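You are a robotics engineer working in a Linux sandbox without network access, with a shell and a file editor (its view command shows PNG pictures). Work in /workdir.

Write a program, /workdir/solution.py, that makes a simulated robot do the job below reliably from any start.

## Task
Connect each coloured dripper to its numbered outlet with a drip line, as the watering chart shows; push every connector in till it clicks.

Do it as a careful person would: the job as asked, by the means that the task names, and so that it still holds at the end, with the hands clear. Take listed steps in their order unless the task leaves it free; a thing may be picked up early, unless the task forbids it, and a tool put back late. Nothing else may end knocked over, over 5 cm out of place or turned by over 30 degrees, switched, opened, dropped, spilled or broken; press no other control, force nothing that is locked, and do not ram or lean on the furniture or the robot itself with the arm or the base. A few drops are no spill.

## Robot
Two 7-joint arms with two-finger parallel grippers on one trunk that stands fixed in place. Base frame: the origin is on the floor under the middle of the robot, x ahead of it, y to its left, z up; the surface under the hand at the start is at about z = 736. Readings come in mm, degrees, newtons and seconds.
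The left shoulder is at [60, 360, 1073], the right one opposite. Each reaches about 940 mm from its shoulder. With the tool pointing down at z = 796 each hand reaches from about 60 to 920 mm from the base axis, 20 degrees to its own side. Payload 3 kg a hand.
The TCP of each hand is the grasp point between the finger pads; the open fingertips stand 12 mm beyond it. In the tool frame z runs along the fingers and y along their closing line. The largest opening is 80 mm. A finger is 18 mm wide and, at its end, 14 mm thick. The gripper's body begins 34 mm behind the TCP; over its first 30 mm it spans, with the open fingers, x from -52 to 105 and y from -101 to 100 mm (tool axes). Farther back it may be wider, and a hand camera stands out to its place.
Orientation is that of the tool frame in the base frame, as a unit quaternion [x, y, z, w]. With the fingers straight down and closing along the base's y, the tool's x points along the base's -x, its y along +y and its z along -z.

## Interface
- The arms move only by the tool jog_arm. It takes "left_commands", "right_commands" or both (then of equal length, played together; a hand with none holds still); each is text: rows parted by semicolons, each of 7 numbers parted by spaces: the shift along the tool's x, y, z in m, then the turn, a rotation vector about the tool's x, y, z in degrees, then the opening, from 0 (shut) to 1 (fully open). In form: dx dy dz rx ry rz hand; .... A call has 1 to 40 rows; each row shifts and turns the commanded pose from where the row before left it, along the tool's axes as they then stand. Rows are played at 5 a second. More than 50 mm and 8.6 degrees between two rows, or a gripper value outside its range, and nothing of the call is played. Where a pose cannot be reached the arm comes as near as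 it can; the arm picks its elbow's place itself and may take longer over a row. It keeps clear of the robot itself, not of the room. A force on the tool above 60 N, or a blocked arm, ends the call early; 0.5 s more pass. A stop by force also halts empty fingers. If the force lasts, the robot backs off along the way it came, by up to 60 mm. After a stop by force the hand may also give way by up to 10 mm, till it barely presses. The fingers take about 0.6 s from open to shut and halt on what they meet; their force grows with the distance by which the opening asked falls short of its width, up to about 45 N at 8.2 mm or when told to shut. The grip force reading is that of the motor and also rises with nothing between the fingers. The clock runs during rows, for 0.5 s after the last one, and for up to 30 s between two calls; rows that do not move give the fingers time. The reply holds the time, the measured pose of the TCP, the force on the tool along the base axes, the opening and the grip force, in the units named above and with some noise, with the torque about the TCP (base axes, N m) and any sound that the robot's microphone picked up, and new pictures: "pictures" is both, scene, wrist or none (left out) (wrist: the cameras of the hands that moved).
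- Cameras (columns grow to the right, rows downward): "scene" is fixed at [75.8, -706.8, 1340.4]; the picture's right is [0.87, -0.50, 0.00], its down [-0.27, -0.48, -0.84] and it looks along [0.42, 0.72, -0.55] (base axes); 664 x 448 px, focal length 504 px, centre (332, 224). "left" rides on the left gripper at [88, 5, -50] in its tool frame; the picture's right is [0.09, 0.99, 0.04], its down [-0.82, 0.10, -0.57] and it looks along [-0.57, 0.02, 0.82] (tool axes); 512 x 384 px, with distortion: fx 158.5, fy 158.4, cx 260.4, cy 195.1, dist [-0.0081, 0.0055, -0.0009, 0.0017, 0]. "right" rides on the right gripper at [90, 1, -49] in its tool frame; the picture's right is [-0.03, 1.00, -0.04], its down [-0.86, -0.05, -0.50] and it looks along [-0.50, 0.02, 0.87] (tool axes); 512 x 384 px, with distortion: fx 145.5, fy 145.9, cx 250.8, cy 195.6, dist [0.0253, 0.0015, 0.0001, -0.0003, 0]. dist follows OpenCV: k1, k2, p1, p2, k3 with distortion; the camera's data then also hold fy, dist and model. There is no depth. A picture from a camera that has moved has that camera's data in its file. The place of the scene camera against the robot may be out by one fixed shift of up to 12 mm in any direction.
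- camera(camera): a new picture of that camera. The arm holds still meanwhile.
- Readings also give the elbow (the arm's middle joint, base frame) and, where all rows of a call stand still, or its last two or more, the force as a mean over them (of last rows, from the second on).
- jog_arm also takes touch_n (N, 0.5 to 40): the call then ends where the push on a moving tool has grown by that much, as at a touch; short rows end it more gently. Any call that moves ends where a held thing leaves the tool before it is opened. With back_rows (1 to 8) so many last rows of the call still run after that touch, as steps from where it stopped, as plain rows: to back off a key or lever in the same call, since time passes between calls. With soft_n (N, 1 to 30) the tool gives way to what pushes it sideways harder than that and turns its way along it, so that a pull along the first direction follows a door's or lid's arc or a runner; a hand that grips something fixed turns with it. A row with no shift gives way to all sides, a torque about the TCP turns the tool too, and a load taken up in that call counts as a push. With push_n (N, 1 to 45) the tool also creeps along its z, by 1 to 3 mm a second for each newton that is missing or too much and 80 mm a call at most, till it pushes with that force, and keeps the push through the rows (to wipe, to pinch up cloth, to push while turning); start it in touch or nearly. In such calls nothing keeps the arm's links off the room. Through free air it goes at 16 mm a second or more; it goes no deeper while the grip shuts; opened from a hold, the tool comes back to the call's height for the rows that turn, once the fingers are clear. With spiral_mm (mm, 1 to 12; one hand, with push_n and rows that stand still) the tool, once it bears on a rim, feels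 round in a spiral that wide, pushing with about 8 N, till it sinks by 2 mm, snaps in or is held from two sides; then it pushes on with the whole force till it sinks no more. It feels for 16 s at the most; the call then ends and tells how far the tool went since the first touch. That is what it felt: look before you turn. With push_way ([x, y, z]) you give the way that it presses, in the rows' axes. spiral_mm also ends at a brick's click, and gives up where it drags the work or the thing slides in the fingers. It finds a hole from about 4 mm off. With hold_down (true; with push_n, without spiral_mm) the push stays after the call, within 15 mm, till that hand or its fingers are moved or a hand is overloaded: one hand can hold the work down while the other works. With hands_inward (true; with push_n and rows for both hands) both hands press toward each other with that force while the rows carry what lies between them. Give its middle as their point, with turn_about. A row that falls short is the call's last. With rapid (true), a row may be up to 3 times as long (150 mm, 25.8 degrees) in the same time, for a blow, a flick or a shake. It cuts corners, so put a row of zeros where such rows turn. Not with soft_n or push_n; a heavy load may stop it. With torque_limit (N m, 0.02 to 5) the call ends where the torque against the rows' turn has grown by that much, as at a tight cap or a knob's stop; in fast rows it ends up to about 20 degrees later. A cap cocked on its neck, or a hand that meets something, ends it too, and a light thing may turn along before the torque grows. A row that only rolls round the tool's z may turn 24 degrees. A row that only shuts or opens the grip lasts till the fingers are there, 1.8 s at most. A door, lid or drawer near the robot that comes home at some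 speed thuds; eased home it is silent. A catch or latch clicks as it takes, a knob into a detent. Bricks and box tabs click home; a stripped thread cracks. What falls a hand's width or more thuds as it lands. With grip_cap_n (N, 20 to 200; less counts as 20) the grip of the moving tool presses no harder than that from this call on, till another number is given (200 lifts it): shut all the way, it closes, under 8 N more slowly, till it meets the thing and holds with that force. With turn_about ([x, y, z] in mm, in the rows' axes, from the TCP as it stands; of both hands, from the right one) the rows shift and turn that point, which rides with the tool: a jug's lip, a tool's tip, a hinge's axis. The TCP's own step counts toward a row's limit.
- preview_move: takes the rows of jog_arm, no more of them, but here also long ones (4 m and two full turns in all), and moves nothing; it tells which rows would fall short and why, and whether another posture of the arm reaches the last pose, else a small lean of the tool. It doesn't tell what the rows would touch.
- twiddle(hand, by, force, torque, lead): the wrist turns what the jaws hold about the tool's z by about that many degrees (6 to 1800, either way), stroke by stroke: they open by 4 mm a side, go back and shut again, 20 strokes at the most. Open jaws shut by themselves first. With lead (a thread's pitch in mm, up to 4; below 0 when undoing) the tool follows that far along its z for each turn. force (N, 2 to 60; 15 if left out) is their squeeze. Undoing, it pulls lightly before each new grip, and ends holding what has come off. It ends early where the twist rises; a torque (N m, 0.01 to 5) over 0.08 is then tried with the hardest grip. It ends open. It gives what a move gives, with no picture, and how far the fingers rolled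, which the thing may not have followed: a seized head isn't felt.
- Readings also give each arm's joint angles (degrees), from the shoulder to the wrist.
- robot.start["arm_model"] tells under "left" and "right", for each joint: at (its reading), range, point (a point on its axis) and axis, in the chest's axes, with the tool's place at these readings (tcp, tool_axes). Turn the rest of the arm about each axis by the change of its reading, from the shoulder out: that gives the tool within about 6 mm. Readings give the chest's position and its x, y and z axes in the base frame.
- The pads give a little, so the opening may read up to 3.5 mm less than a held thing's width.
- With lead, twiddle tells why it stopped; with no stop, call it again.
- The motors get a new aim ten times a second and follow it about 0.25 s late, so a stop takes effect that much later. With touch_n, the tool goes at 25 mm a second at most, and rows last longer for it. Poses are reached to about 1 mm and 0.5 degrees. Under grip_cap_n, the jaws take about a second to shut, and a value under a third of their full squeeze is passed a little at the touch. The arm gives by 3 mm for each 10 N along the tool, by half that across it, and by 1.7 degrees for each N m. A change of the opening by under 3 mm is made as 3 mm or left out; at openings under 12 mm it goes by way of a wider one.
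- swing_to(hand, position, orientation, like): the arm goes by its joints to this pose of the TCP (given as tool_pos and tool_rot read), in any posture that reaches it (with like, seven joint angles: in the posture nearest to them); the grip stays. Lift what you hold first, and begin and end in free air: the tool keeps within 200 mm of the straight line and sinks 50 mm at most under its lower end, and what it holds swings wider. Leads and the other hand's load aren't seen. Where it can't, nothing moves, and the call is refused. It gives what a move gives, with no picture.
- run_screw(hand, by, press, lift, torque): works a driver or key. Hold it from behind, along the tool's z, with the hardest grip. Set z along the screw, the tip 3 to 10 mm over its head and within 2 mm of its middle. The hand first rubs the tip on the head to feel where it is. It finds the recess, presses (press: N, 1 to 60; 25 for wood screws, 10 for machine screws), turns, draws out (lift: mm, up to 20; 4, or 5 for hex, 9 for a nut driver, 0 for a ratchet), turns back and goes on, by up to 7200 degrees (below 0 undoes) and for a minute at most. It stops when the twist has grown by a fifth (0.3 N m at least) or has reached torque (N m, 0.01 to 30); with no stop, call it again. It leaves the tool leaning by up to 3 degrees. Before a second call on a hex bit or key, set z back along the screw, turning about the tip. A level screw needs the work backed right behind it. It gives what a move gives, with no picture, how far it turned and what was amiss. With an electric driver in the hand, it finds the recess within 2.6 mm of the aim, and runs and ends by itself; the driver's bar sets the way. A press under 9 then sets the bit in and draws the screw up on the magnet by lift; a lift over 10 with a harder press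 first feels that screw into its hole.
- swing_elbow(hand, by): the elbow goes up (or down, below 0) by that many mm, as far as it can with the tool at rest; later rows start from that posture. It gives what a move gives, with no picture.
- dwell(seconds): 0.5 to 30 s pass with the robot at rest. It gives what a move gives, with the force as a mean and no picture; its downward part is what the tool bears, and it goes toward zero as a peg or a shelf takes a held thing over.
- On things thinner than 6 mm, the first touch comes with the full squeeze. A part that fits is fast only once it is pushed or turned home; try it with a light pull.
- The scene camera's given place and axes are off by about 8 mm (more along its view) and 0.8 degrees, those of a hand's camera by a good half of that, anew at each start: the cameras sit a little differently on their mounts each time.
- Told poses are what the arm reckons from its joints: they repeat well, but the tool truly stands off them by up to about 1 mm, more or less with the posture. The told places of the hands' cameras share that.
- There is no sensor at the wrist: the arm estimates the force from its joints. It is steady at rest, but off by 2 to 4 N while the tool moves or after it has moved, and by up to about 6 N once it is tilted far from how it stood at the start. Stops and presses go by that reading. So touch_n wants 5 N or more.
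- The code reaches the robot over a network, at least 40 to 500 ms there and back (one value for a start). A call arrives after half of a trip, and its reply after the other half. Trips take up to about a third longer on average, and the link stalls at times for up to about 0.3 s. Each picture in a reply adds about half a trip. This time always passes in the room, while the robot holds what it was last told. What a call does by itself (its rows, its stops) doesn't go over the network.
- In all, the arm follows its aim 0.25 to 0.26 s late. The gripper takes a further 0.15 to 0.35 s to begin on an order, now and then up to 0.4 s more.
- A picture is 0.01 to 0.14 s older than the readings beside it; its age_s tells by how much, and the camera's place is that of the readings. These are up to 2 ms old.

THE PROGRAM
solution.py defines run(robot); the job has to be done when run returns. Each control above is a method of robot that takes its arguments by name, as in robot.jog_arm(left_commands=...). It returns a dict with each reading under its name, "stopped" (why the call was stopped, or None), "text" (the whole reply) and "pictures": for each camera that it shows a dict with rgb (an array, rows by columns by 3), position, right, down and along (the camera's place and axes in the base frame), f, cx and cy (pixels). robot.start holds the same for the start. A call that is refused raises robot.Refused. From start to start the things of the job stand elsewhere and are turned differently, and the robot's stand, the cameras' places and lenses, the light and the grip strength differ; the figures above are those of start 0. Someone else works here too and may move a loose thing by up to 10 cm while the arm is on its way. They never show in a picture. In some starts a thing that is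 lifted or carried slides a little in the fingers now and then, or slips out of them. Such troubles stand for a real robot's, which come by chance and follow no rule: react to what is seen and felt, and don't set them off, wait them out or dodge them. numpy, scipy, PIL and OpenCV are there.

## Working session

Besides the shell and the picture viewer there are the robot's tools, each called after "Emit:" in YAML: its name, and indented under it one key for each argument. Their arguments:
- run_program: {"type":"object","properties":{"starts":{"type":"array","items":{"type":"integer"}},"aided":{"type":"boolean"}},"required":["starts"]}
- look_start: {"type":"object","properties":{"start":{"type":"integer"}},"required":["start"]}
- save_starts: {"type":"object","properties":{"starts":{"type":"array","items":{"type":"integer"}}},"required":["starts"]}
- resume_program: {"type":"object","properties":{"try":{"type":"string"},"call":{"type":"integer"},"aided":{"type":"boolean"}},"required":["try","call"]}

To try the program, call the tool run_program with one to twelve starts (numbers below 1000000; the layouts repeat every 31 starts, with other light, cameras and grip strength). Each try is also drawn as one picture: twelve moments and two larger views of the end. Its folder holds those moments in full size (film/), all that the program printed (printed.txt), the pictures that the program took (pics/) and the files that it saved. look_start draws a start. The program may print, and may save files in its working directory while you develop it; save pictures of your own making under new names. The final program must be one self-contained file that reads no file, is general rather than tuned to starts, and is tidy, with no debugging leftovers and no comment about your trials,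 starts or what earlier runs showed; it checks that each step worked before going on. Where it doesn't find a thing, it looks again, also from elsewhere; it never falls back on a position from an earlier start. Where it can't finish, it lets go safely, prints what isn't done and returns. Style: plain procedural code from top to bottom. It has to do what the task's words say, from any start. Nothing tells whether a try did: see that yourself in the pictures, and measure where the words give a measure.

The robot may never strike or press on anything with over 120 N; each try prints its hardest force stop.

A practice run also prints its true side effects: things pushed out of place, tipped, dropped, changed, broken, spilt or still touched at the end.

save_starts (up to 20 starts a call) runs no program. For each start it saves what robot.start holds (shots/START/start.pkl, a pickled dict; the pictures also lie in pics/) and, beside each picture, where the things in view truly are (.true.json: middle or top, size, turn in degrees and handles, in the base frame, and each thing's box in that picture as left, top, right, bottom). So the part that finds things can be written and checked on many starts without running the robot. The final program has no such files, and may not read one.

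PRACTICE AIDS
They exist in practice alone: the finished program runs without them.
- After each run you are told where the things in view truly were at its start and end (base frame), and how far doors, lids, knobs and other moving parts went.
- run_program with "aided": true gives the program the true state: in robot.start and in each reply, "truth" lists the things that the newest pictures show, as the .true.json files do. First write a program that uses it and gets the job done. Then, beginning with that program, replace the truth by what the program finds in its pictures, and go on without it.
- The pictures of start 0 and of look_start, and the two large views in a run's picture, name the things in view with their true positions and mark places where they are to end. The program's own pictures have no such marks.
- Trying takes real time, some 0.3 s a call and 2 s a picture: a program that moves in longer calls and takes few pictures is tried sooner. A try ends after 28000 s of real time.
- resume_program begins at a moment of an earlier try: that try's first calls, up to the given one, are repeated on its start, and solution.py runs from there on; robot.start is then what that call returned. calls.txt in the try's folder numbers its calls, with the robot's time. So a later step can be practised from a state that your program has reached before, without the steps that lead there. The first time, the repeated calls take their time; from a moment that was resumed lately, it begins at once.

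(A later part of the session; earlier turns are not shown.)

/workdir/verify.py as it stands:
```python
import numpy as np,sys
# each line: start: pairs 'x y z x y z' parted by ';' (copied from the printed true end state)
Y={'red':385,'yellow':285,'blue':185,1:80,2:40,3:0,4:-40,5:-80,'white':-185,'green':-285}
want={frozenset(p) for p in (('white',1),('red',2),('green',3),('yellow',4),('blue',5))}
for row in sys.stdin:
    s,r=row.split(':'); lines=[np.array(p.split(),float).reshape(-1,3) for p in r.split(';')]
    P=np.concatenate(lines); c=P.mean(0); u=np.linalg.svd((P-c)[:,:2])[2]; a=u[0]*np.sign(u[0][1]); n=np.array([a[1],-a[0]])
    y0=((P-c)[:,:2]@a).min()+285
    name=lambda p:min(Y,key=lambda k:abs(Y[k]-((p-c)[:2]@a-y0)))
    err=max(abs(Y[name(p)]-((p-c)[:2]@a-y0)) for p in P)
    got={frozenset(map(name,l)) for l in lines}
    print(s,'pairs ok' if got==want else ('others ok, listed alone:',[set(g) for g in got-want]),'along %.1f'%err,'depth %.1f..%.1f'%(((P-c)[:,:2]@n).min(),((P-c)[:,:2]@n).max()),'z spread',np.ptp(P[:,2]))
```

```bash
cd /workdir && sed -n 1,420p solution.py
```

```text
"""Connect each coloured dripper to its outlet on the watering chart with a drip line.

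Places are in mm in the bench frame: the origin lies on the bench top under the middle
outlet, x points into the ports, y runs along their row to the left, and z is up.
A pose is a pair (place, 3 x 3 matrix of the tool's axes).
"""
import contextlib
import itertools
from types import SimpleNamespace

import cv2
import numpy as np
from scipy import ndimage
from scipy.optimize import least_squares
from scipy.spatial.transform import Rotation

HANDS = ("left", "right")
SIDE = {"left": 1, "right": -1}
OTHER = {"left": "right", "right": "left"}
UP = np.array([0.0, 0.0, 1.0])
AHEAD = np.array([1.0, 0.0, 0.0])
WIDE = 80.0                     # largest opening of the fingers
ROUGH_BENCH_HEIGHT = 740.0      # only a first guess: the cameras measure it
HUES = {"red": 0, "yellow": 51, "green": 135, "blue": 222}
COLOURS = (*HUES, "white")


class Stuck(Exception):
    """The job cannot go on."""


class Mishap(Exception):
    """A step did not work and has to be tried afresh."""


# ---------------------------------------------------------------- moving the hands

def unit(vector):
    return vector / np.linalg.norm(vector, axis=-1, keepdims=True)


def length(vector):
    return np.linalg.norm(vector, axis=-1)


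def attitude(yaw=0.0, pitch=0.0, roll=0.0):
    """Tool axes: fingers down, camera on the near side; pitch swings the fingers ahead."""
    turn = Rotation.from_euler("ZXY", [yaw, roll, -pitch], degrees=True)
    return turn.as_matrix() @ np.diag([-1.0, 1.0, -1.0])


def at(x, y, z, yaw=0.0, pitch=0.0, roll=0.0):
    return np.array([x, y, z], float), attitude(yaw, pitch, roll)


def shifted(pose, shift):
    return pose[0] + shift, pose[1]


def read_pose(reading, hand):
    """Measured pose of a tool in the base frame."""
    return (np.array(reading[hand + "_tool_pos"], float),
            Rotation.from_quat(reading[hand + "_tool_rot"]).as_matrix())


def to_bench(job, pose):
    return (pose[0] - job.origin) @ job.axes, job.axes.T @ pose[1]


def tool_pose(job, hand):
    return to_bench(job, read_pose(job.reading, hand))


def aimed_pose(job, hand):
    return to_bench(job, job.aim[hand])


def turn_between(axes, other):
    return np.degrees(Rotation.from_matrix(axes.T @ other).as_rotvec())


def turned(axes, turn):
    return axes @ Rotation.from_rotvec(np.radians(turn)).as_matrix()


def play(job, rows, **options):
    """Play rows (shift in mm, turn in degrees) for each hand and keep track of its aim."""
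    commands = {}
    for hand, own in rows.items():
        numbers = [[*(row[:3] / 1000), *row[3:], job.opening[hand] / WIDE] for row in own]
        commands[hand + "_commands"] = "; ".join(" ".join(f"{v:.6f}" for v in n) for n in numbers)
    reply = job.reading = job.robot.jog_arm(**commands, **options)
    job.clicks += "snap" in str(reply.get("heard"))
    cut_short = reply["stopped"] or "out of reach" in reply["text"] or "push_n" in options
    for hand in rows:
        place, axes = job.aim[hand]
        for row in rows[hand]:
            place = place + axes @ row[:3]
            axes = turned(axes, row[3:])
        measured, trust = read_pose(reply, hand), 1.0 if cut_short else 0.5
        job.aim[hand] = (place + trust * (measured[0] - place), turned(axes, trust * turn_between(axes, measured[1])))
    return reply


def raise_elbow(job, hand):
    job.reading = job.robot.swing_elbow(hand=hand, by=400)


def beyond_row(job, place):
    """How far a place lies beyond the row's left end, where a wall closes off the bench."""
    return place[1] - job.row_end["left"]


def move(job, ways, step=40.0, turn=8.0, look=False, **options):
    """Take each hand through its list of poses; tell whether all of them arrived.

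    Near the wall the left arm goes in short stages, and its elbow is brought in between them.
    """
    rows = {hand: [] for hand in ways}
    here = {hand: aimed_pose(job, hand) for hand in ways}
    for goals in zip(*ways.values()):
        goals = dict(zip(ways, goals))
        legs = {h: (goals[h][0] - here[h][0], turn_between(here[h][1], goals[h][1])) for h in ways}
        count = int(max(max(length(s) / step, length(t) / turn) for s, t in legs.values())) + 1
        for hand, (shift, rotation) in legs.items():
            for k in range(count):
                rows[hand].append(np.r_[shift @ turned(here[hand][1], rotation * k / count), rotation] / count)
        here = goals
    for own in rows.values():
        own.append(np.zeros(6))
    near_wall = "left" in ways and job.ports and any(
        beyond_row(job, place) > -150 for place, _ in (tool_pose(job, "left"), *ways["left"]))
    total, batch = len(own), 3 if near_wall and step >= 10 else 40
    for first in range(0, total, batch):
        if near_wall and beyond_row(job, (job.reading["left_elbow"] - job.origin) @ job.axes) > 55:
            raise_elbow(job, "left")
        if look and first + batch >= total:
            options["pictures"] = "wrist"
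        reply = play(job, {hand: own[first:first + batch] for hand, own in rows.items()}, **options)
        if reply["stopped"] or "out of reach" in reply["text"]:
            break
    return not reply["stopped"] and all(
        length(tool_pose(job, h)[0] - here[h][0]) < 6
        and length(turn_between(tool_pose(job, h)[1], here[h][1])) < 3 for h in ways)


def set_fingers(job, hand, opening, **options):
    job.opening[hand] = opening
    play(job, {hand: [np.zeros(6)] * 2}, **options)


# ---------------------------------------------------------------- the hands' cameras

def new_view(job, hand, picture):
    """Wrap a picture with its lens data and its corrected place in the bench frame."""
    lens = np.array([[picture["f"], 0, picture["cx"]],
                     [0, picture.get("fy", picture["f"]), picture["cy"]], [0, 0, 1]], float)
    told = (np.array(picture["position"], float),
            np.stack([picture["right"], picture["down"], picture["along"]], 1))
    view = SimpleNamespace(hand=hand, rgb=np.asarray(picture["rgb"], np.float32) / 255, lens=lens,
                           dist=np.array(picture.get("dist", np.zeros(5)), float), told=told,
                           tool=read_pose(job.reading, hand), opening=job.reading[hand + "_opening"])
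    height, width = view.rgb.shape[:2]
    corners = sight_lines(view, list(itertools.product((0, width), (0, height))))
    view.field = min(length(corners[:, :2]).max() ** 2, 6)
    place_view(job, view)
    view.clear = clear_of_fingers(job, view)
    return view


def place_view(job, view):
    mount = job.mount[view.hand]
    eye, axes = to_bench(job, view.told)
    view.eye = eye + axes @ mount[:3]
    view.axes = turned(axes, mount[3:])


def snap(job, hand):
    """The view of a hand's camera now, from the last reply if that brought one."""
    picture = (job.reading.get("pictures") or {}).pop(hand, None)
    return new_view(job, hand, picture or job.robot.camera(camera=hand)["pictures"][hand])


def look_from(job, poses):
    move(job, {hand: [pose] for hand, pose in poses.items()}, look=True)
    return [snap(job, hand) for hand in poses]


def project(view, points):
    """Pixels of these points; those outside the lens's field land far off the picture."""
    local = (np.asarray(points, float) - view.eye) @ view.axes
    depth = np.maximum(local[..., 2], 1.0)
    x, y = local[..., 0] / depth, local[..., 1] / depth
    k1, k2, p1, p2, k3 = view.dist
    r2 = x * x + y * y
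    bulge = 1 + r2 * (k1 + r2 * (k2 + r2 * k3))
    u = np.where(r2 < view.field, x * bulge + 2 * p1 * x * y + p2 * (r2 + 2 * x * x), np.clip(2 * x, -9, 9))
    v = np.where(r2 < view.field, y * bulge + 2 * p2 * x * y + p1 * (r2 + 2 * y * y), np.clip(2 * y, -9, 9))
    return np.stack([view.lens[0, 0] * u + view.lens[0, 2], view.lens[1, 1] * v + view.lens[1, 2]], -1)


def sight_lines(view, pixels):
    """Directions of these pixels in the camera's own axes."""
    flat = cv2.undistortPointsIter(np.asarray(pixels, float).reshape(-1, 1, 2), view.lens, view.dist,
                                   None, None, (cv2.TERM_CRITERIA_COUNT, 30, 0))[:, 0]
    return np.c_[flat, np.ones(len(flat))]


def meeting_point(eyes, rays):
    """The point nearest to all these rays, and its largest distance from one of them."""
    across = np.eye(3) - unit(rays)[:, :, None] * unit(rays)[:, None, :]
    point = np.linalg.lstsq(across.sum(0), np.einsum("nij,nj->i", across, eyes), rcond=None)[0]
    return point, length(np.einsum("nij,nj->ni", across, point - eyes)).max()


def at_height(view, lines, height):
    """Where sight lines meet the level plane of that height."""
    rays = lines @ view.axes.T
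    return view.eye + rays * ((height - view.eye[2]) / np.minimum(rays[:, 2], -1e-3))[:, None]


def sample(view, image, points):
    """The image's values at a grid of points, and which of them are in plain sight."""
    pixels = project(view, points).astype(np.float32)
    return (cv2.remap(image, pixels, None, cv2.INTER_LINEAR),
            cv2.remap(view.clear, pixels, None, cv2.INTER_NEAREST) > 0)


def grid(xs, ys, zs):
    """Points of a plane: one of the three is a number, the others are ranges."""
    return np.squeeze(np.stack(np.meshgrid(xs, ys, zs, indexing="ij"), -1)).astype(float)


def blur(image, sigma):
    return cv2.GaussianBlur(image, (0, 0), sigma)


def clear_of_fingers(job, view):
    """Mask of the pixels that the camera's own hand does not cover."""
    place, axes = to_bench(job, view.tool)
    half = view.opening / 2
    boxes = [((-14, 14), (side * (half - 7), side * (half + 19)), (-14, 17)) for side in (1, -1)]
    boxes += [((-15, 15), (side * (half - 5), side * (half + 31)), (-34, -12)) for side in (1, -1)]
    boxes.append(((-20, 22), (-101, 101), (-50, -30)))
    mask = np.zeros(view.rgb.shape[:2], np.uint8)
    mask[3:-3, 3:-3] = 1
    for box in boxes:
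        corners = project(view, place + np.array(list(itertools.product(*box))) @ axes.T)
        cv2.fillConvexPoly(mask, cv2.convexHull(corners.astype(np.int32)), 0)
    return mask


def balance_white(job, views, bench_points):
    """Take each camera's colour cast from the grey bench top."""
    for hand in HANDS:
        seen = [sample(v, v.rgb, bench_points) for v in views if v.hand == hand]
        grey = np.median(np.concatenate([colours[ok] for colours, ok in seen]), 0)
        job.gain[hand] = grey.mean() / grey


def hsv_of(job, view):
    return cv2.cvtColor(blur(view.rgb, 0.6) * job.gain[view.hand], cv2.COLOR_RGB2HSV)


def hue_gap(hue, other):
    return np.abs((hue - other + 180) % 360 - 180)


def colour_blobs(job, view):
    """Patches in the drippers' colours, as (name, middle pixel, number of pixels)."""
    hsv = hsv_of(job, view)
    blobs = []
    for name, hue in HUES.items():
        spread = 13 if name in ("red", "yellow") else 28
        mask = (hue_gap(hsv[..., 0], hue) < spread) & (hsv[..., 2] > 0.12)
        mask &= hsv[..., 1] > (0.53 if name == "red" else 0.45)
        count, _, stats, middles = cv2.connectedComponentsWithStats(mask.astype(np.uint8))
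        blobs += [(name, middles[k], stats[k, 4]) for k in range(1, count) if stats[k, 4] > 12]
    return blobs


def match_grain(views, points, search):
    """Pair up patches of the bench's grain between views, as (view, view, lines, lines)."""
    half, reach = 20, 20 + search
    flats = []
    for view in views:
        grey, ok = sample(view, np.log(view.rgb.mean(2) + 0.02), points)
        grain = np.clip(blur(grey, 1.5) - blur(grey, 7), -0.04, 0.04)
        flats.append((view, grain, cv2.erode(ok.astype(np.uint8), np.ones((2 * half + 9,) * 2))))
    spots = list(itertools.product(*(range(reach, n - reach, 28) for n in points.shape[:2])))
    matches = []
    for (one, grain, ok), (two, grain_two, ok_two) in itertools.combinations(flats, 2):
        pairs = []
        for r, c in spots:
            if not (ok[r, c] and ok_two[r, c]):
                continue
            score = cv2.matchTemplate(grain_two[r - reach:r + reach + 1, c - reach:c + reach + 1],
                                      grain[r - half:r + half + 1, c - half:c + half + 1],
                                      cv2.TM_CCOEFF_NORMED)
            i, j = np.unravel_index(score.argmax(), score.shape)
            if score[i, j] > 0.6 and 0 < min(i, j) and max(i, j) < 2 * search:
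                fine = [(s[0] - s[2]) / (2 * (s[0] + s[2] - 2 * s[1]) - 1e-9)
                        for s in (score[i - 1:i + 2, j], score[i, j - 1:j + 2])]
                pairs.append((points[r, c], points[r, c] + [i + fine[0] - search, j + fine[1] - search, 0]))
        if pairs:
            first, second = zip(*pairs)
            matches.append((one, two, sight_lines(one, project(one, first)),
                            sight_lines(two, project(two, second))))
    return matches


def fit_mount(job, hand, views, middle):
    """Correct a camera's place on its hand so that its views agree; give the bench's height."""
    def mismatch(values):
        job.mount[hand] = values[:6]
        for view in views:
            place_view(job, view)
        gaps = [at_height(one, a, values[6]) - at_height(two, b, values[6]) for one, two, a, b in matches]
        return np.concatenate(gaps)[:, :2].ravel()

    values = np.zeros(7)
    for search in (28, 8, 3):
        points = grid(np.arange(-250 - search, -5 + search), middle + np.arange(-300, 300), values[6])
        matches = match_grain(views, points, search)
        if not matches:
            return None
        values = least_squares(mismatch, values, loss="cauchy", f_scale=search / 8).x
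        gaps = np.abs(mismatch(values))
    return values[6] if len(gaps) > 300 and np.median(gaps) < 0.7 else None


# ---------------------------------------------------------------- ports and chart

def rebase(job, origin, along):
    """Move the bench frame to that origin, with its y axis along that level direction."""
    along = unit(np.array([along[0], along[1], 0.0])) * np.sign(along[1])
    job.origin = job.origin + job.axes @ origin
    job.axes = job.axes @ np.stack([np.cross(along, UP), along, UP], 1)


def dripper_row(job, views):
    """Rough middles of the four coloured drippers, which stand in one row; None if not seen."""
    spots = []
    for view in views:
        for name, pixel, size in colour_blobs(job, view):
            place = at_height(view, sight_lines(view, pixel), 35)[0]
            depth = (place - view.eye) @ view.axes[:, 2]
            area = size * (depth / view.lens[0, 0]) ** 2 * depth / length(place - view.eye)
            if 600 < area < 4500 and 400 < place[0] < 900 and abs(place[1]) < 650:
                spots.append((name, place))
    best = None
    for (_, one), (_, two) in itertools.combinations(spots, 2):
        along = unit(one - two + 1e-9)
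        if length(one - two) > 250 and abs(along[0]) < 0.5:
            near = [(n, p) for n, p in spots if abs((p - one) @ np.cross(along, UP)) < 18]
            if len({n for n, _ in near}) == len(HUES) and len(near) > len(best or []):
                best = near
    return best and [np.median([p for n, p in best if n == name], 0) for name in HUES]


def find_row(job):
    """Set a rough bench frame from the drippers, seen from high up."""
    views = []
    for x, y, z in ((470, 170, 320), (540, 240, 340), (420, 130, 360)):
        views += look_from(job, {h: at(x, SIDE[h] * y, z) for h in HANDS})
        balance_white(job, views, grid(np.arange(450, 520, 4), np.arange(-300, 300, 4), 0))
        row = dripper_row(job, views)
        if row:
            right, left = min(row, key=lambda p: p[1]), max(row, key=lambda p: p[1])
            rebase(job, (left + right) / 2 * [1, 1, 0], left - right)
            rebase(job, -8 * AHEAD, (0, 1))
            job.row_end = {h: SIDE[h] * length(left - right) / 2 for h in HANDS}
            return
    raise Stuck("the drippers were not found")


def calibrate(job):
    """Look at the bench from several sides to correct both cameras and find its height."""
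    middle = {"left": job.row_end["left"] - 180, "right": job.row_end["left"] - 600}
    stances = ((-90, -50, 185, 0, -25, 0), (-125, 40, 165, 50, -20, 0), (-125, 10, 150, 0, -10, 25),
               (-110, 0, 110, 0, 10, 0), (-125, -10, 150, 0, -10, -25), (-125, -40, 165, -50, -20, 0),
               (-90, 60, 185, 0, -25, 0))
    views = []
    for lower in (0, 30):
        for x, y, z, *angles in stances:
            views += look_from(job, {h: at(x, middle[h] + y, z - lower, *angles) for h in HANDS})
        heights = [fit_mount(job, h, [v for v in views if v.hand == h], middle[h]) for h in HANDS]
        if None not in heights and abs(heights[0] - heights[1]) < 3:
            rebase(job, np.mean(heights) * UP, (0, 1))
            for view in views:
                place_view(job, view)
            balance_white(job, views, grid(np.arange(-230, -20, 4), np.arange(-400, 300, 4), 0))
            return
    raise Stuck("the cameras do not agree on the bench top")


def dark_spots(job, view):
    """Small round dark spots near the plane of the ports, as (eye, ray, colour around)."""
    points = grid(0, view.eye[1] + np.arange(-190, 190, 0.5), np.arange(15, 65, 0.5))
    colours, _ = sample(view, view.rgb * job.gain[view.hand].astype(np.float32), points)
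    bright = blur(colours.max(2), 2)
    ring = [(int(11 * np.cos(a)), int(11 * np.sin(a))) for a in np.arange(16) * np.pi / 8]
    around = np.min([np.roll(bright, shift, (0, 1)) for shift in ring], 0)
    pit = blur(bright, 7) - blur(bright, 2.5)
    spots = []
    for r, c in np.argwhere((pit == cv2.dilate(pit, np.ones((9, 9)))) & (bright < 0.82 * around - 0.01)):
        if 12 < r < pit.shape[0] - 12 and 12 < c < pit.shape[1] - 12:
            colour = np.median([colours[r + i, c + j] for i, j in ring], 0)
            spots.append((view.eye, points[r, c] - view.eye, colour))
    return spots


def holes_in_row(job, views):
    """Places and surrounding colours of the holes that lie in one level row, left to right."""
    def on_plane(plane):
        normal = np.array([1.0, -plane[1] / 300, 0.0])
        return eyes + rays * ((plane[0] - eyes @ normal) / (rays @ normal))[:, None]

    def gaps(plane):
        points = on_plane(plane)
```

Emit:
run_program:
  starts: [398,399,400,402,403,404,405,406,407,408,409,410]

```text
start 398: the program ran to its end; ended at 1592 s after 633 calls; force stops 0; side effects: none; picture: runs/043_start398/film.png
truly, at the start (base frame, mm): drip line middle [270.0, 96.0, 748.0]; line connector middle [248.0, 362.0, 753.0], turned -14.0 degrees; line connector middle [258.0, -172.0, 753.0], turned 172.0 degrees; drip line middle [336.0, -77.0, 748.0]; line connector middle [333.0, 194.0, 753.0], turned 1.0 degrees; line connector middle [334.0, -347.0, 753.0], turned 180.0 degrees; drip line middle [446.0, 136.0, 749.0]; line connector middle [387.0, 399.0, 753.0], turned 18.0 degrees; line connector middle [472.0, -131.0, 753.0], turned 177.0 degrees; drip line middle [373.0, 37.0, 748.0]; line connector middle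 [386.0, 306.0, 753.0], turned -6.0 degrees; line connector middle [346.0, -232.0, 753.0], turned 174.0 degrees; drip line middle [458.0, 40.0, 748.0]; line connector middle [465.0, 298.0, 753.0], turned 32.0 degrees; line connector middle [438.0, -228.0, 753.0], turned -179.0 degrees; potted aster middle [605.0, -197.0, 847.0], turned -103.0 degrees
truly, at the end (base frame, mm): drip line middle [388.0, 197.0, 760.0]; line connector middle [499.0, 29.0, 785.0], turned -93.0 degrees; drip line middle [371.0, -154.0, 763.0]; line connector middle [494.0, -296.0, 785.0], turned 90.0 degrees; line connector middle [498.0, -11.0, 785.0], turned -91.0 degrees; drip line middle [371.0, 36.0, 761.0]; line connector middle [500.0, 174.0, 785.0], turned -88.0 degrees; line connector middle [497.0, -91.0, 785.0], turned 92.0 degrees; drip line middle [382.0, 105.0, 761.0]; line connector middle [501.0, 274.0, 785.0], turned -89.0 degrees; line connector middle [497.0, -51.0, 785.0], turned -92.0 degrees; drip line middle [369.0, -68.0, 762.0]; line connector middle [496.0, -196.0, 785.0], turned -87.0 degrees; line connector middle [499.0, 70.0, 785.0], turned -98.0 degrees; potted aster middle [618.0, 381.0, 832.0], turned -83.0 degrees; baby pumpkin middle [374.0, -739.0, 765.0], turned -91.0 degrees
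All five drippers are connected.

start 399: the program ran to its end; ended at 1399 s after 585 calls; force stops 0; side effects: none; picture: runs/043_start399/film.png
truly, at the start (base frame, mm): drip line middle [377.0, 47.0, 735.0]; line connector middle [406.0, 313.0, 739.0], turned 165.0 degrees; line connector middle [425.0, -213.0, 740.0], turned 9.0 degrees; drip line middle [375.0, -93.0, 730.0]; line connector middle [445.0, 155.0, 739.0], turned -178.0 degrees; line connector middle [248.0, -262.0, 650.0], turned -53.0 degrees; drip line middle [453.0, -15.0, 734.0]; line connector middle [456.0, 236.0, 739.0], turned 35.0 degrees; line connector middle [392.0, -270.0, 739.0], turned -171.0 degrees; drip line middle [449.0, -117.0, 734.0]; line connector middle [541.0, 133.0, 739.0], turned -18.0 degrees; line connector middle [431.0, -377.0, 740.0], turned 159.0 degrees; drip line middle [512.0, -31.0, 734.0]; line connector middle [580.0, 228.0, 739.0], turned 164.0 degrees; line connector middle [500.0, -295.0, 739.0], turned 0.0 degrees; potted aster middle [704.0, 136.0, 819.0], turned -63.0 degrees
truly, at the end (base frame, mm): drip line middle [459.0, -3.0, 747.0]; line connector middle [597.0, 150.0, 771.0], turned -96.0 degrees; line connector middle [555.0, -172.0, 771.0], turned -99.0 degrees; drip line middle [477.0, 89.0, 746.0]; line connector middle [611.0, 250.0, 771.0], turned -95.0 degrees; line connector middle [565.0, -92.0, 771.0], turned -103.0 degrees; drip line middle [426.0, -169.0, 748.0]; line connector middle [536.0, -316.0, 771.0], turned 77.0 degrees; line connector middle [570.0, -52.0, 771.0], turned -104.0 degrees; drip line middle [439.0, -68.0, 747.0]; line connector middle [583.0, 52.0, 771.0], turned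 -94.0 degrees; line connector middle [549.0, -211.0, 771.0], turned 92.0 degrees; drip line middle [416.0, -262.0, 749.0]; line connector middle [523.0, -415.0, 772.0], turned 91.0 degrees; line connector middle [560.0, -132.0, 771.0], turned 84.0 degrees; baby pumpkin middle [352.0, -841.0, 751.0], turned -98.0 degrees
All five drippers are connected.

start 400: the program ran to its end; ended at 1482 s after 686 calls; force stops 0; side effects: none; picture: runs/043_start400/film.png
truly, at the start (base frame, mm): drip line middle [296.0, 58.0, 744.0]; line connector middle [232.0, 317.0, 749.0], turned 16.0 degrees; line connector middle [274.0, -199.0, 749.0], turned 151.0 degrees; drip line middle [365.0, -113.0, 745.0]; line connector middle [319.0, 153.0, 749.0], turned 8.0 degrees; line connector middle [393.0, -381.0, 749.0], turned -178.0 degrees; drip line middle [370.0, 55.0, 745.0]; line connector middle [304.0, 293.0, 749.0], turned 44.0 degrees; line connector middle [326.0, -205.0, 749.0], turned 169.0 degrees; drip line middle [411.0, -73.0, 746.0]; line connector middle [478.0, 184.0, 749.0], turned 169.0 degrees; line connector middle [346.0, -325.0, 749.0], turned -27.0 degrees; drip line middle [440.0, -6.0, 745.0]; line connector middle [398.0, 259.0, 749.0], turned 16.0 degrees; line connector middle [456.0, -275.0, 749.0], turned -168.0 degrees; potted aster middle [607.0, -322.0, 829.0], turned -60.0 degrees
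truly, at the end (base frame, mm): drip line middle [354.0, -89.0, 759.0]; line connector middle [485.0, -220.0, 781.0], turned 91.0 degrees; line connector middle [480.0, 45.0, 781.0], turned 92.0 degrees; drip line middle [362.0, 82.0, 756.0]; line connector middle [478.0, 250.0, 781.0], turned -88.0 degrees; line connector middle [482.0, -75.0, 781.0], turned -90.0 degrees; drip line middle [358.0, -184.0, 759.0]; line connector middle [486.0, -320.0, 782.0], turned 94.0 degrees; line connector middle [481.0, -36.0, 781.0], turned 93.0 degrees; drip line middle [370.0, 173.0, 755.0]; line connector middle [481.0, 5.0, 781.0], turned 92.0 degrees; drip line middle [353.0, 11.0, 757.0]; line connector middle [479.0, 150.0, 781.0], turned -88.0 degrees; line connector middle [483.0, -116.0, 781.0], turned -91.0 degrees; potted aster middle [601.0, 359.0, 828.0], turned -157.0 degrees; baby pumpkin middle [379.0, -767.0, 759.0], turned -89.0 degrees
All five drippers are connected.

start 402: the program ran to its end; ended at 1373 s after 558 calls; force stops 0; side effects: none; picture: runs/043_start402/film.png
truly, at the start (base frame, mm): drip line middle [297.0, 144.0, 735.0]; line connector middle [239.0, 404.0, 740.0], turned 22.0 degrees; line connector middle [288.0, -121.0, 740.0], turned -178.0 degrees; drip line middle [365.0, -18.0, 735.0]; line connector middle [316.0, 244.0, 740.0], turned 20.0 degrees; line connector middle [340.0, -283.0, 740.0], turned 160.0 degrees; drip line middle [421.0, 189.0, 735.0]; line connector middle [404.0, 458.0, 740.0], turned -8.0 degrees; line connector middle [443.0, -80.0, 740.0], turned -177.0 degrees; drip line middle [387.0, 112.0, 735.0]; line connector middle [359.0, 381.0, 740.0], turned 6.0 degrees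; line connector middle [410.0, -158.0, 740.0], turned -175.0 degrees; drip line middle [455.0, 121.0, 735.0]; line connector middle [470.0, 389.0, 740.0], turned -12.0 degrees; line connector middle [490.0, -146.0, 740.0], turned -164.0 degrees; potted aster middle [585.0, 356.0, 820.0], turned -51.0 degrees
truly, at the end (base frame, mm): drip line middle [384.0, 165.0, 748.0]; line connector middle [484.0, 342.0, 772.0], turned -82.0 degrees; line connector middle [520.0, 19.0, 772.0], turned -88.0 degrees; drip line middle [381.0, 248.0, 748.0]; line connector middle [511.0, 99.0, 772.0], turned -85.0 degrees; drip line middle [384.0, 85.0, 749.0]; line connector middle [495.0, 243.0, 772.0], turned -83.0 degrees; line connector middle [525.0, -21.0, 772.0], turned -84.0 degrees; drip line middle [395.0, -10.0, 749.0]; line connector middle [537.0, -125.0, 772.0], turned 95.0 degrees; line connector middle [506.0, 139.0, 772.0], turned -91.0 degrees; drip line middle [408.0, -100.0, 749.0]; line connector middle [549.0, -224.0, 772.0], turned 95.0 degrees; line connector middle [515.0, 59.0, 772.0], turned -86.0 degrees; potted aster middle [580.0, 465.0, 819.0], turned -76.0 degrees; baby pumpkin middle [486.0, -679.0, 751.0], turned -83.0 degrees
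All five drippers are connected.

start 403: the program ran to its end; ended at 1287 s after 574 calls; force stops 0; side effects: none; picture: runs/043_start403/film.png
truly, at the start (base frame, mm): drip line middle [349.0, 41.0, 737.0]; line connector middle [338.0, 303.0, 744.0], turned -8.0 degrees; line connector middle [398.0, -221.0, 744.0], turned 180.0 degrees; drip line middle [430.0, -89.0, 738.0]; line connector middle [382.0, 171.0, 744.0], turned -1.0 degrees; line connector middle [403.0, -346.0, 744.0], turned 157.0 degrees; drip line middle [546.0, -65.0, 738.0]; line connector middle [570.0, 202.0, 744.0], turned -4.0 degrees; line connector middle [536.0, -335.0, 744.0], turned -178.0 degrees; drip line middle [491.0, -149.0, 740.0]; line connector middle [466.0, 113.0, 744.0], turned 20.0 degrees; line connector middle [482.0, -416.0, 744.0], turned -168.0 degrees; drip line middle [526.0, 3.0, 742.0]; line connector middle [503.0, 253.0, 744.0], turned 31.0 degrees; line connector middle [494.0, -249.0, 744.0], turned -9.0 degrees; potted aster middle [711.0, -221.0, 838.0], turned -29.0 degrees
truly, at the end (base frame, mm): drip line middle [475.0, 175.0, 751.0]; line connector middle [588.0, 348.0, 776.0], turned -88.0 degrees; line connector middle [590.0, 3.0, 776.0], turned -92.0 degrees; drip line middle [471.0, 77.0, 753.0]; line connector middle [588.0, 248.0, 776.0], turned -89.0 degrees; line connector middle [590.0, -77.0, 776.0], turned -92.0 degrees; drip line middle [466.0, -182.0, 753.0]; line connector middle [592.0, -322.0, 776.0], turned -93.0 degrees; line connector middle [590.0, -37.0, 776.0], turned -90.0 degrees; drip line middle [462.0, 11.0, 752.0]; line connector middle [589.0, 148.0, 776.0], turned -89.0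 degrees; line connector middle [591.0, -117.0, 776.0], turned -93.0 degrees; drip line middle [465.0, -94.0, 753.0]; line connector middle [591.0, -222.0, 776.0], turned 87.0 degrees; line connector middle [589.0, 43.0, 776.0], turned 92.0 degrees; potted aster middle [702.0, 357.0, 823.0], turned -100.0 degrees
All five drippers are connected.

start 404: the program ran to its end; ended at 1623 s after 708 calls; force stops 0; side effects: none; picture: runs/043_start404/film.png
truly, at the start (base frame, mm): drip line middle [351.0, 83.0, 734.0]; line connector middle [344.0, 354.0, 740.0], turned 2.0 degrees; line connector middle [352.0, -187.0, 740.0], turned -180.0 degrees; drip line middle [412.0, -127.0, 736.0]; line connector middle [400.0, 138.0, 740.0], turned 15.0 degrees; line connector middle [392.0, -396.0, 740.0], turned 169.0 degrees; drip line middle [412.0, 103.0, 734.0]; line connector middle [435.0, 364.0, 740.0], turned -24.0 degrees; line connector middle [425.0, -166.0, 740.0], turned -173.0 degrees; drip line middle [470.0, -12.0, 734.0]; line connector middle [490.0, 251.0, 740.0], turned 8.0 degrees; line connector middle [469.0, -270.0, 740.0], turned -157.0 degrees; drip line middle [518.0, 52.0, 734.0]; line connector middle [520.0, 321.0, 740.0], turned 6.0 degrees; line connector middle [528.0, -214.0, 740.0], turned -162.0 degrees; potted aster middle [693.0, -187.0, 834.0], turned -53.0 degrees
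truly, at the end (base frame, mm): drip line middle [448.0, 178.0, 748.0]; line connector middle [550.0, 369.0, 771.0], turned -86.0 degrees; line connector middle [568.0, 25.0, 771.0], turned -92.0 degrees; drip line middle [452.0, -166.0, 750.0]; line connector middle [585.0, -299.0, 772.0], turned 95.0 degrees; line connector middle [570.0, -15.0, 772.0], turned 95.0 degrees; drip line middle [441.0, 21.0, 748.0]; line connector middle [560.0, 170.0, 771.0], turned -83.0 degrees; line connector middle [574.0, -95.0, 772.0], turned -94.0 degrees; drip line middle [445.0, 96.0, 748.0]; line connector middle [554.0, 270.0, 772.0], turned -85.0 degrees; line connector middle [572.0, -55.0, 772.0], turned -92.0 degrees; drip line middle [444.0, -76.0, 749.0]; line connector middle [579.0, -200.0, 772.0], turned 93.0 degrees; line connector middle [566.0, 65.0, 771.0], turned -95.0 degrees; potted aster middle [661.0, 385.0, 819.0], turned -95.0 degrees
port yellow: a hand could not bring its connector where it should go
yellow: port yellow is empty
All five drippers are connected.

start 405: the program ran to its end; ended at 1661 s after 815 calls; force stops 0; side effects: none; picture: runs/043_start405/film.png
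truly, at the start (base frame, mm): drip line middle [493.0, 207.0, 735.0]; line connector middle [407.0, 457.0, 740.0], turned 29.0 degrees; line connector middle [565.0, -43.0, 741.0], turned -150.0 degrees; drip line middle [364.0, 129.0, 735.0]; line connector middle [366.0, 383.0, 740.0], turned -29.0 degrees; line connector middle [447.0, -120.0, 740.0], turned 177.0 degrees; drip line middle [457.0, 164.0, 736.0]; line connector middle [495.0, 424.0, 740.0], turned -35.0 degrees; line connector middle [485.0, -101.0, 740.0], turned -159.0 degrees; drip line middle [502.0, 83.0, 738.0]; line connector middle [413.0, 335.0, 740.0], turned 15.0 degrees; line connector middle [512.0, -180.0, 740.0], turned 167.0 degrees; drip line middle [555.0, 66.0, 735.0]; line connector middle [556.0, 334.0, 740.0], turned 12.0 degrees; line connector middle [583.0, -202.0, 740.0], turned -170.0 degrees; potted aster middle [720.0, -101.0, 834.0], turned -110.0 degrees
truly, at the end (base frame, mm): drip line middle [480.0, -92.0, 749.0]; line connector middle [590.0, 68.0, 772.0], turned 95.0 degrees; line connector middle [618.0, -215.0, 772.0], turned 101.0 degrees; drip line middle [459.0, 175.0, 748.0]; line connector middle [561.0, 352.0, 772.0], turned -83.0 degrees; line connector middle [593.0, 28.0, 772.0], turned -88.0 degrees; drip line middle [456.0, 262.0, 748.0]; line connector middle [551.0, 451.0, 772.0], turned -83.0 degrees; line connector middle [585.0, 108.0, 772.0], turned -86.0 degrees; drip line middle [456.0, 107.0, 748.0]; line connector middle [571.0, 252.0, 772.0], turned 95.0 degrees; line connector middle [597.0, -12.0, 772.0], turned 96.0 degrees; drip line middle [467.0, 7.0, 749.0]; line connector middle [608.0, -116.0, 772.0], turned -80.0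 degrees; line connector middle [581.0, 148.0, 772.0], turned -89.0 degrees; potted aster middle [663.0, 471.0, 819.0], turned -103.0 degrees
All five drippers are connected.

start 406: the program ran to its end; ended at 1688 s after 766 calls; force stops 1, the hardest at 76 N; side effects: none; picture: runs/043_start406/film.png
truly, at the start (base frame, mm): drip line middle [263.0, 58.0, 741.0]; line connector middle [283.0, 323.0, 746.0], turned -17.0 degrees; line connector middle [281.0, -210.0, 746.0], turned -176.0 degrees; drip line middle [370.0, -65.0, 741.0]; line connector middle [287.0, 173.0, 746.0], turned 39.0 degrees; line connector middle [330.0, -322.0, 746.0], turned 164.0 degrees; drip line middle [450.0, 182.0, 742.0]; line connector middle [392.0, 436.0, 746.0], turned -132.0 degrees; line connector middle [488.0, -84.0, 746.0], turned -1.0 degrees; drip line middle [439.0, -26.0, 742.0]; line connector middle [446.0, 244.0, 747.0], turned -44.0 degrees; line connector middle [433.0, -297.0, 746.0], turned 178.0 degrees; drip line middle [423.0, 72.0, 741.0]; line connector middle [426.0, 342.0, 747.0], turned -43.0 degrees; line connector middle [423.0, -199.0, 746.0], turned 179.0 degrees; potted aster middle [614.0, -320.0, 826.0], turned -42.0 degrees
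truly, at the end (base frame, mm): drip line middle [380.0, 176.0, 753.0]; line connector middle [497.0, 7.0, 778.0], turned -93.0 degrees; drip line middle [378.0, 79.0, 753.0]; line connector middle [492.0, 252.0, 778.0], turned -88.0 degrees; line connector middle [499.0, -73.0, 778.0], turned -160.0 degrees; drip line middle [378.0, -175.0, 756.0]; line connector middle [505.0, -318.0, 778.0], turned 100.0 degrees; line connector middle [498.0, -33.0, 778.0], turned 92.0 degrees; drip line middle [372.0, -93.0, 754.0]; line connector middle [503.0, -218.0, 778.0], turned 91.0 degrees; line connector middle [496.0, 47.0, 778.0], turned 96.0 degrees; drip line middle [369.0, 16.0, 753.0]; line connector middle [494.0, 152.0, 778.0], turned -87.0 degrees; line connector middle [500.0, -113.0, 778.0], turned -175.0 degrees; potted aster middle [600.0, 363.0, 825.0], turned -64.0 degrees; baby pumpkin middle [402.0, -765.0, 757.0], turned -89.0 degrees
white: a connector is out of reach
All five drippers are connected.

start 407: the program ran to its end; ended at 2568 s after 1128 calls; force stops 0; side effects: none; picture: runs/043_start407/film.png
truly, at the start (base frame, mm): drip line middle [297.0, 129.0, 747.0]; line connector middle [257.0, 390.0, 751.0], turned -175.0 degrees; line connector middle [430.0, -87.0, 752.0], turned 40.0 degrees; drip line middle [313.0, 17.0, 746.0]; line connector middle [307.0, 287.0, 751.0], turned -1.0 degrees; line connector middle [298.0, -252.0, 751.0], turned 179.0 degrees; drip line middle [470.0, 159.0, 746.0]; line connector middle [410.0, 414.0, 751.0], turned 33.0 degrees; line connector middle [481.0, -107.0, 751.0], turned -162.0 degrees; drip line middle [446.0, -42.0, 746.0]; line connector middle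 [448.0, 228.0, 751.0], turned 0.0 degrees; line connector middle [438.0, -313.0, 751.0], turned 178.0 degrees; drip line middle [380.0, -2.0, 747.0]; line connector middle [380.0, 251.0, 751.0], turned -39.0 degrees; line connector middle [498.0, -235.0, 752.0], turned -127.0 degrees; potted aster middle [596.0, 392.0, 830.0], turned -102.0 degrees
truly, at the end (base frame, mm): drip line middle [380.0, 99.0, 761.0]; line connector middle [484.0, 274.0, 783.0], turned -85.0 degrees; line connector middle [512.0, -49.0, 783.0], turned -86.0 degrees; drip line middle [379.0, 182.0, 759.0]; line connector middle [475.0, 374.0, 783.0], turned -84.0 degrees; line connector middle [505.0, 30.0, 783.0], turned -90.0 degrees; drip line middle [396.0, -166.0, 762.0]; line connector middle [533.0, -294.0, 784.0], turned -88.0 degrees; line connector middle [508.0, -10.0, 783.0], turned -83.0 degrees; drip line middle [376.0, 32.0, 758.0]; line connector middle [493.0, 175.0, 783.0], turned -84.0 degrees; line connector middle [515.0, -89.0, 783.0], turned 170.0 degrees; drip line middle [386.0, -73.0, 760.0]; line connector middle [525.0, -194.0, 783.0], turned -82.0 degrees; line connector middle [501.0, 70.0, 783.0], turned -88.0 degrees; potted aster middle [596.0, 392.0, 830.0], turned -102.0 degrees
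white: a connector is out of reach
green: no loose line can be taken
green: no loose line can be taken
green: no loose line can be taken
green: no loose line can be taken
green: no loose line can be taken
green: no loose line can be taken
green: no loose line can be taken
green: no loose line can be taken
All five drippers are connected.

start 408: the program ran to its end; ended at 1283 s after 561 calls; force stops 0; side effects: none; picture: runs/043_start408/film.png
truly, at the start (base frame, mm): drip line middle [374.0, 93.0, 740.0]; line connector middle [367.0, 361.0, 746.0], turned 8.0 degrees; line connector middle [389.0, -175.0, 746.0], turned -165.0 degrees; drip line middle [486.0, -128.0, 741.0]; line connector middle [458.0, 139.0, 746.0], turned -2.0 degrees; line connector middle [504.0, -393.0, 746.0], turned 159.0 degrees; drip line middle [484.0, 148.0, 742.0]; line connector middle [455.0, 414.0, 746.0], turned -4.0 degrees; line connector middle [461.0, -111.0, 748.0], turned 162.0 degrees; drip line middle [497.0, -36.0, 743.0]; line connector middle [534.0, 229.0, 746.0], turned -179.0 degrees; line connector middle [463.0, -302.0, 746.0], turned -14.0 degrees; drip line middle [523.0, 48.0, 740.0]; line connector middle [539.0, 313.0, 746.0], turned 163.0 degrees; line connector middle [526.0, -222.0, 746.0], turned 1.0 degrees; potted aster middle [654.0, -218.0, 840.0], turned -61.0 degrees
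truly, at the end (base frame, mm): drip line middle [438.0, 163.0, 753.0]; line connector middle [545.0, -3.0, 777.0], turned -98.0 degrees; drip line middle [419.0, -2.0, 754.0]; line connector middle [550.0, 142.0, 778.0], turned -91.0 degrees; line connector middle [540.0, -123.0, 778.0], turned -93.0 degrees; drip line middle [429.0, 76.0, 755.0]; line connector middle [553.0, 242.0, 778.0], turned -91.0 degrees; line connector middle [542.0, -83.0, 777.0], turned -94.0 degrees; drip line middle [413.0, -186.0, 755.0]; line connector middle [533.0, -328.0, 778.0], turned 88.0 degrees; line connector middle [543.0, -43.0, 778.0], turned 88.0 degrees; drip line middle [414.0, -98.0, 755.0]; line connector middle [537.0, -228.0, 778.0], turned 87.0 degrees; line connector middle [546.0, 37.0, 777.0], turned 91.0 degrees; baby pumpkin middle [404.0, -769.0, 757.0], turned -92.0 degrees; potted aster middle [683.0, 337.0, 825.0], turned -141.0 degrees
All five drippers are connected.

start 409: the program ran to its end; ended at 1282 s after 531 calls; force stops 0; side effects: none; picture: runs/043_start409/film.png
truly, at the start (base frame, mm): drip line middle [383.0, 35.0, 736.0]; line connector middle [417.0, 293.0, 741.0], turned -21.0 degrees; line connector middle [428.0, -228.0, 741.0], turned -166.0 degrees; drip line middle [440.0, -114.0, 736.0]; line connector middle [430.0, 156.0, 741.0], turned 2.0 degrees; line connector middle [446.0, -385.0, 741.0], turned -179.0 degrees; drip line middle [463.0, 46.0, 736.0]; line connector middle [440.0, 316.0, 741.0], turned 5.0 degrees; line connector middle [480.0, -224.0, 741.0], turned -176.0 degrees; drip line middle [571.0, -122.0, 736.0]; line connector middle [549.0, 146.0, 742.0], turned -177.0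 degrees; line connector middle [638.0, -381.0, 741.0], turned 22.0 degrees; drip line middle [557.0, 117.0, 737.0]; line connector middle [574.0, 387.0, 741.0], turned -7.0 degrees; line connector middle [534.0, -151.0, 741.0], turned 177.0 degrees; potted aster middle [691.0, 285.0, 821.0], turned -96.0 degrees
truly, at the end (base frame, mm): drip line middle [478.0, -72.0, 749.0]; line connector middle [614.0, -192.0, 773.0], turned -83.0 degrees; line connector middle [596.0, 73.0, 773.0], turned -92.0 degrees; drip line middle [477.0, 98.0, 749.0]; line connector middle [582.0, 277.0, 773.0], turned -75.0 degrees; line connector middle [605.0, -47.0, 773.0], turned 95.0 degrees; drip line middle [475.0, 192.0, 748.0]; line connector middle [599.0, 33.0, 773.0], turned -91.0 degrees; drip line middle [486.0, -161.0, 751.0]; line connector middle [621.0, -291.0, 773.0], turned 94.0 degrees; line connector middle [601.0, -7.0, 773.0], turned 95.0 degrees; drip line middle [470.0, 35.0, 749.0]; line connector middle [589.0, 178.0, 773.0], turned -86.0 degrees; line connector middle [607.0, -87.0, 773.0], turned -86.0 degrees; baby pumpkin middle [538.0, -743.0, 753.0], turned -86.0 degrees; potted aster middle [697.0, 388.0, 820.0], turned -106.0 degrees
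All five drippers are connected.

start 410: the program ran to its end; ended at 1228 s after 544 calls; force stops 0; side effects: none; picture: runs/043_start410/film.png
truly, at the start (base frame, mm): drip line middle [326.0, 188.0, 733.0]; line connector middle [379.0, 431.0, 739.0], turned -40.0 degrees; line connector middle [411.0, -55.0, 739.0], turned -149.0 degrees; drip line middle [476.0, -63.0, 734.0]; line connector middle [402.0, 197.0, 739.0], turned 16.0 degrees; line connector middle [546.0, -325.0, 739.0], turned -165.0 degrees; drip line middle [468.0, 245.0, 734.0]; line connector middle [466.0, 514.0, 739.0], turned -173.0 degrees; line connector middle [494.0, -23.0, 739.0], turned 9.0 degrees; drip line middle [543.0, 14.0, 736.0]; line connector middle [432.0, 251.0, 740.0], turned 12.0 degrees; line connector middle [555.0, -235.0, 739.0], turned 161.0 degrees; drip line middle [532.0, 124.0, 734.0]; line connector middle [484.0, 388.0, 739.0], turned 18.0 degrees; line connector middle [545.0, -144.0, 739.0], turned 165.0 degrees; potted aster middle [664.0, 352.0, 819.0], turned -70.0 degrees
truly, at the end (base frame, mm): drip line middle [457.0, 165.0, 748.0]; line connector middle [560.0, 344.0, 771.0], turned -84.0 degrees; line connector middle [588.0, 20.0, 771.0], turned -94.0 degrees; drip line middle [453.0, 95.0, 749.0]; line connector middle [569.0, 245.0, 771.0], turned -85.0 degrees; line connector middle [592.0, -20.0, 771.0], turned -86.0 degrees; drip line middle [455.0, 257.0, 746.0]; line connector middle [552.0, 444.0, 771.0], turned -82.0 degrees; line connector middle [581.0, 100.0, 771.0], turned 99.0 degrees; drip line middle [472.0, -96.0, 749.0]; line connector middle [609.0, -224.0, 772.0], turned 96.0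 degrees; line connector middle [584.0, 60.0, 771.0], turned -85.0 degrees; drip line middle [462.0, -9.0, 748.0]; line connector middle [601.0, -124.0, 771.0], turned 95.0 degrees; line connector middle [577.0, 140.0, 771.0], turned 147.0 degrees; potted aster middle [659.0, 466.0, 818.0], turned -149.0 degrees
All five drippers are connected.
```

```bash
cd /workdir && python3 verify.py <<'E'
398:499 29 785;494 -296 785 498 -11 785;500 174 785 497 -91 785;501 274 785 497 -51 785;496 -196 785 499 70 785
399:597 150 771 555 -172 771;611 250 771 565 -92 771;536 -316 771 570 -52 771;583 52 771 549 -211 771;523 -415 772 560 -132 771
400:485 -220 781 480 45 781;478 250 781 482 -75 781;486 -320 782 481 -36 781;481 5 781;479 150 781 483 -116 781
402:484 342 772 520 19 772;511 99 772;495 243 772 525 -21 772;537 -125 772 506 139 772;549 -224 772 515 59 772
403:588 348 776 590 3 776;588 248 776 590 -77 776;592 -322 776 590 -37 776;589 148 776 591 -117 776;591 -222 776 589 43 776
404:550 369 771 568 25 771;585 -299 772 570 -15 772;560 170 771 574 -95 772;554 270 772 572 -55 772;579 -200 772 566 65 771
405:590 68 772 618 -215 772;561 352 772 593 28 772;551 451 772 585 108 772;571 252 772 597 -12 772;608 -116 772 581 148 772
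406:497 7 778;492 252 778 499 -73 778;505 -318 778 498 -33 778;503 -218 778 496 47 778;494 152 778 500 -113 778
407:484 274 783 512 -49 783;475 374 783 505 30 783;533 -294 784 508 -10 783;493 175 783 515 -89 783;525 -194 783 501 70 783
408:545 -3 777;550 142 778 540 -123 778;553 242 778 542 -83 777;533 -328 778 543 -43 778;537 -228 778 546 37 777
409:614 -192 773 596 73 773;582 277 773 605 -47 773;599 33 773;621 -291 773 601 -7 773;589 178 773 607 -87 773
410:560 344 771 588 20 771;569 245 771 592 -20 771;552 444 771 581 100 771;609 -224 772 584 60 771;601 -124 771 577 140 771
E
ls runs/043_start406 runs/043_start406/film; grep -n -i "stop" runs/043_start406/calls.txt | head -40; cat calls.py | head -40
```

```text
398 ('others ok, listed alone:', [{2}]) along 1.0 depth -0.5..0.6 z spread 0.0
399 pairs ok along 1.0 depth -1.1..0.9 z spread 1.0
400 ('others ok, listed alone:', [{2}]) along 1.0 depth -0.7..0.6 z spread 1.0
402 ('others ok, listed alone:', [{2}]) along 0.6 depth -0.8..0.7 z spread 0.0
403 pairs ok along 0.0 depth -0.5..0.5 z spread 0.0
404 pairs ok along 1.1 depth -0.8..0.4 z spread 1.0
405 pairs ok along 0.9 depth -0.4..0.6 z spread 0.0
406 ('others ok, listed alone:', [{2}]) along 0.1 depth -0.4..0.5 z spread 0.0
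407 pairs ok along 0.9 depth -0.5..0.6 z spread 1.0
408 ('others ok, listed alone:', [{2}]) along 0.4 depth -0.4..0.4 z spread 1.0
409 ('others ok, listed alone:', [{2}]) along 0.8 depth -0.6..0.7 z spread 0.0
410 pairs ok along 0.7 depth -0.7..0.5 z spread 1.0
runs/043_start406:
calls.txt
film
film.png
pics
printed.txt
solution.py

runs/043_start406/film:
00_0s.png
01_54s.png
02_103s.png
03_149s.png
04_247s.png
05_392s.png
06_614s.png
07_800s.png
08_992s.png
09_1160s.png
10_1434s.png
11_1688s.png
# usage: calls.py folder first last : poses per call, with the expected pose from the rows
import sys,pickle,numpy as np
from scipy.spatial.transform import Rotation as R
np.set_printoptions(precision=1,suppress=True,linewidth=250)
L=pickle.load(open(sys.argv[1]+'/log.pkl','rb'))
log=[r for k,r in L if k=='reply']
m=[r[1] for k,r in L if k=='mark'][-1]
O,A=m['origin'],m['axes']
a,b=int(sys.argv[2]),int(sys.argv[3])
prev=None
for n,r in enumerate(log):
    if 'left_tool_pos' not in r: continue
    if a<=n<=b:
        name,kw=r['call']
        hs=[h for h in('left','right') if h+'_commands' in kw or kw.get('hand')==h]
        for h in hs:
            p=np.array(prev[h+'_tool_pos']);M=R.from_quat(prev[h+'_tool_rot']).as_matrix();nr=0
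            for row in kw.get(h+'_commands','').split(';'):
                if row.strip():
                    v=np.array(row.split(),float);p=p+M@v[:3]*1000;M=M@R.from_rotvec(np.radians(v[3:6])).as_matrix();nr+=1
            q=np.array(r[h+'_tool_pos']);N=R.from_quat(r[h+'_tool_rot']).as_matrix()
            e=R.from_matrix(A.T@N@np.diag([-1,1,-1])).as_euler('ZXY',degrees=True)
            print(n,r['time'],[w for w in r['who'] if w not in('move','play')][-1],h[0],nr,'t'+str(kw.get('touch_n','')),(q-O)@A,e[[0,2,1]]*[1,-1,1],'err',(q-p)@A,'%.1f'%np.degrees(R.from_matrix(M.T@N).magnitude()),'F',np.array(r[h+'_wrist_force'])@A,'o',r[h+'_opening'],'STOP' if r['stopped'] else '', np.array(r[h+'_joint angles']).round().astype(int) if len(sys.argv)>4 else '')
    prev=r
```

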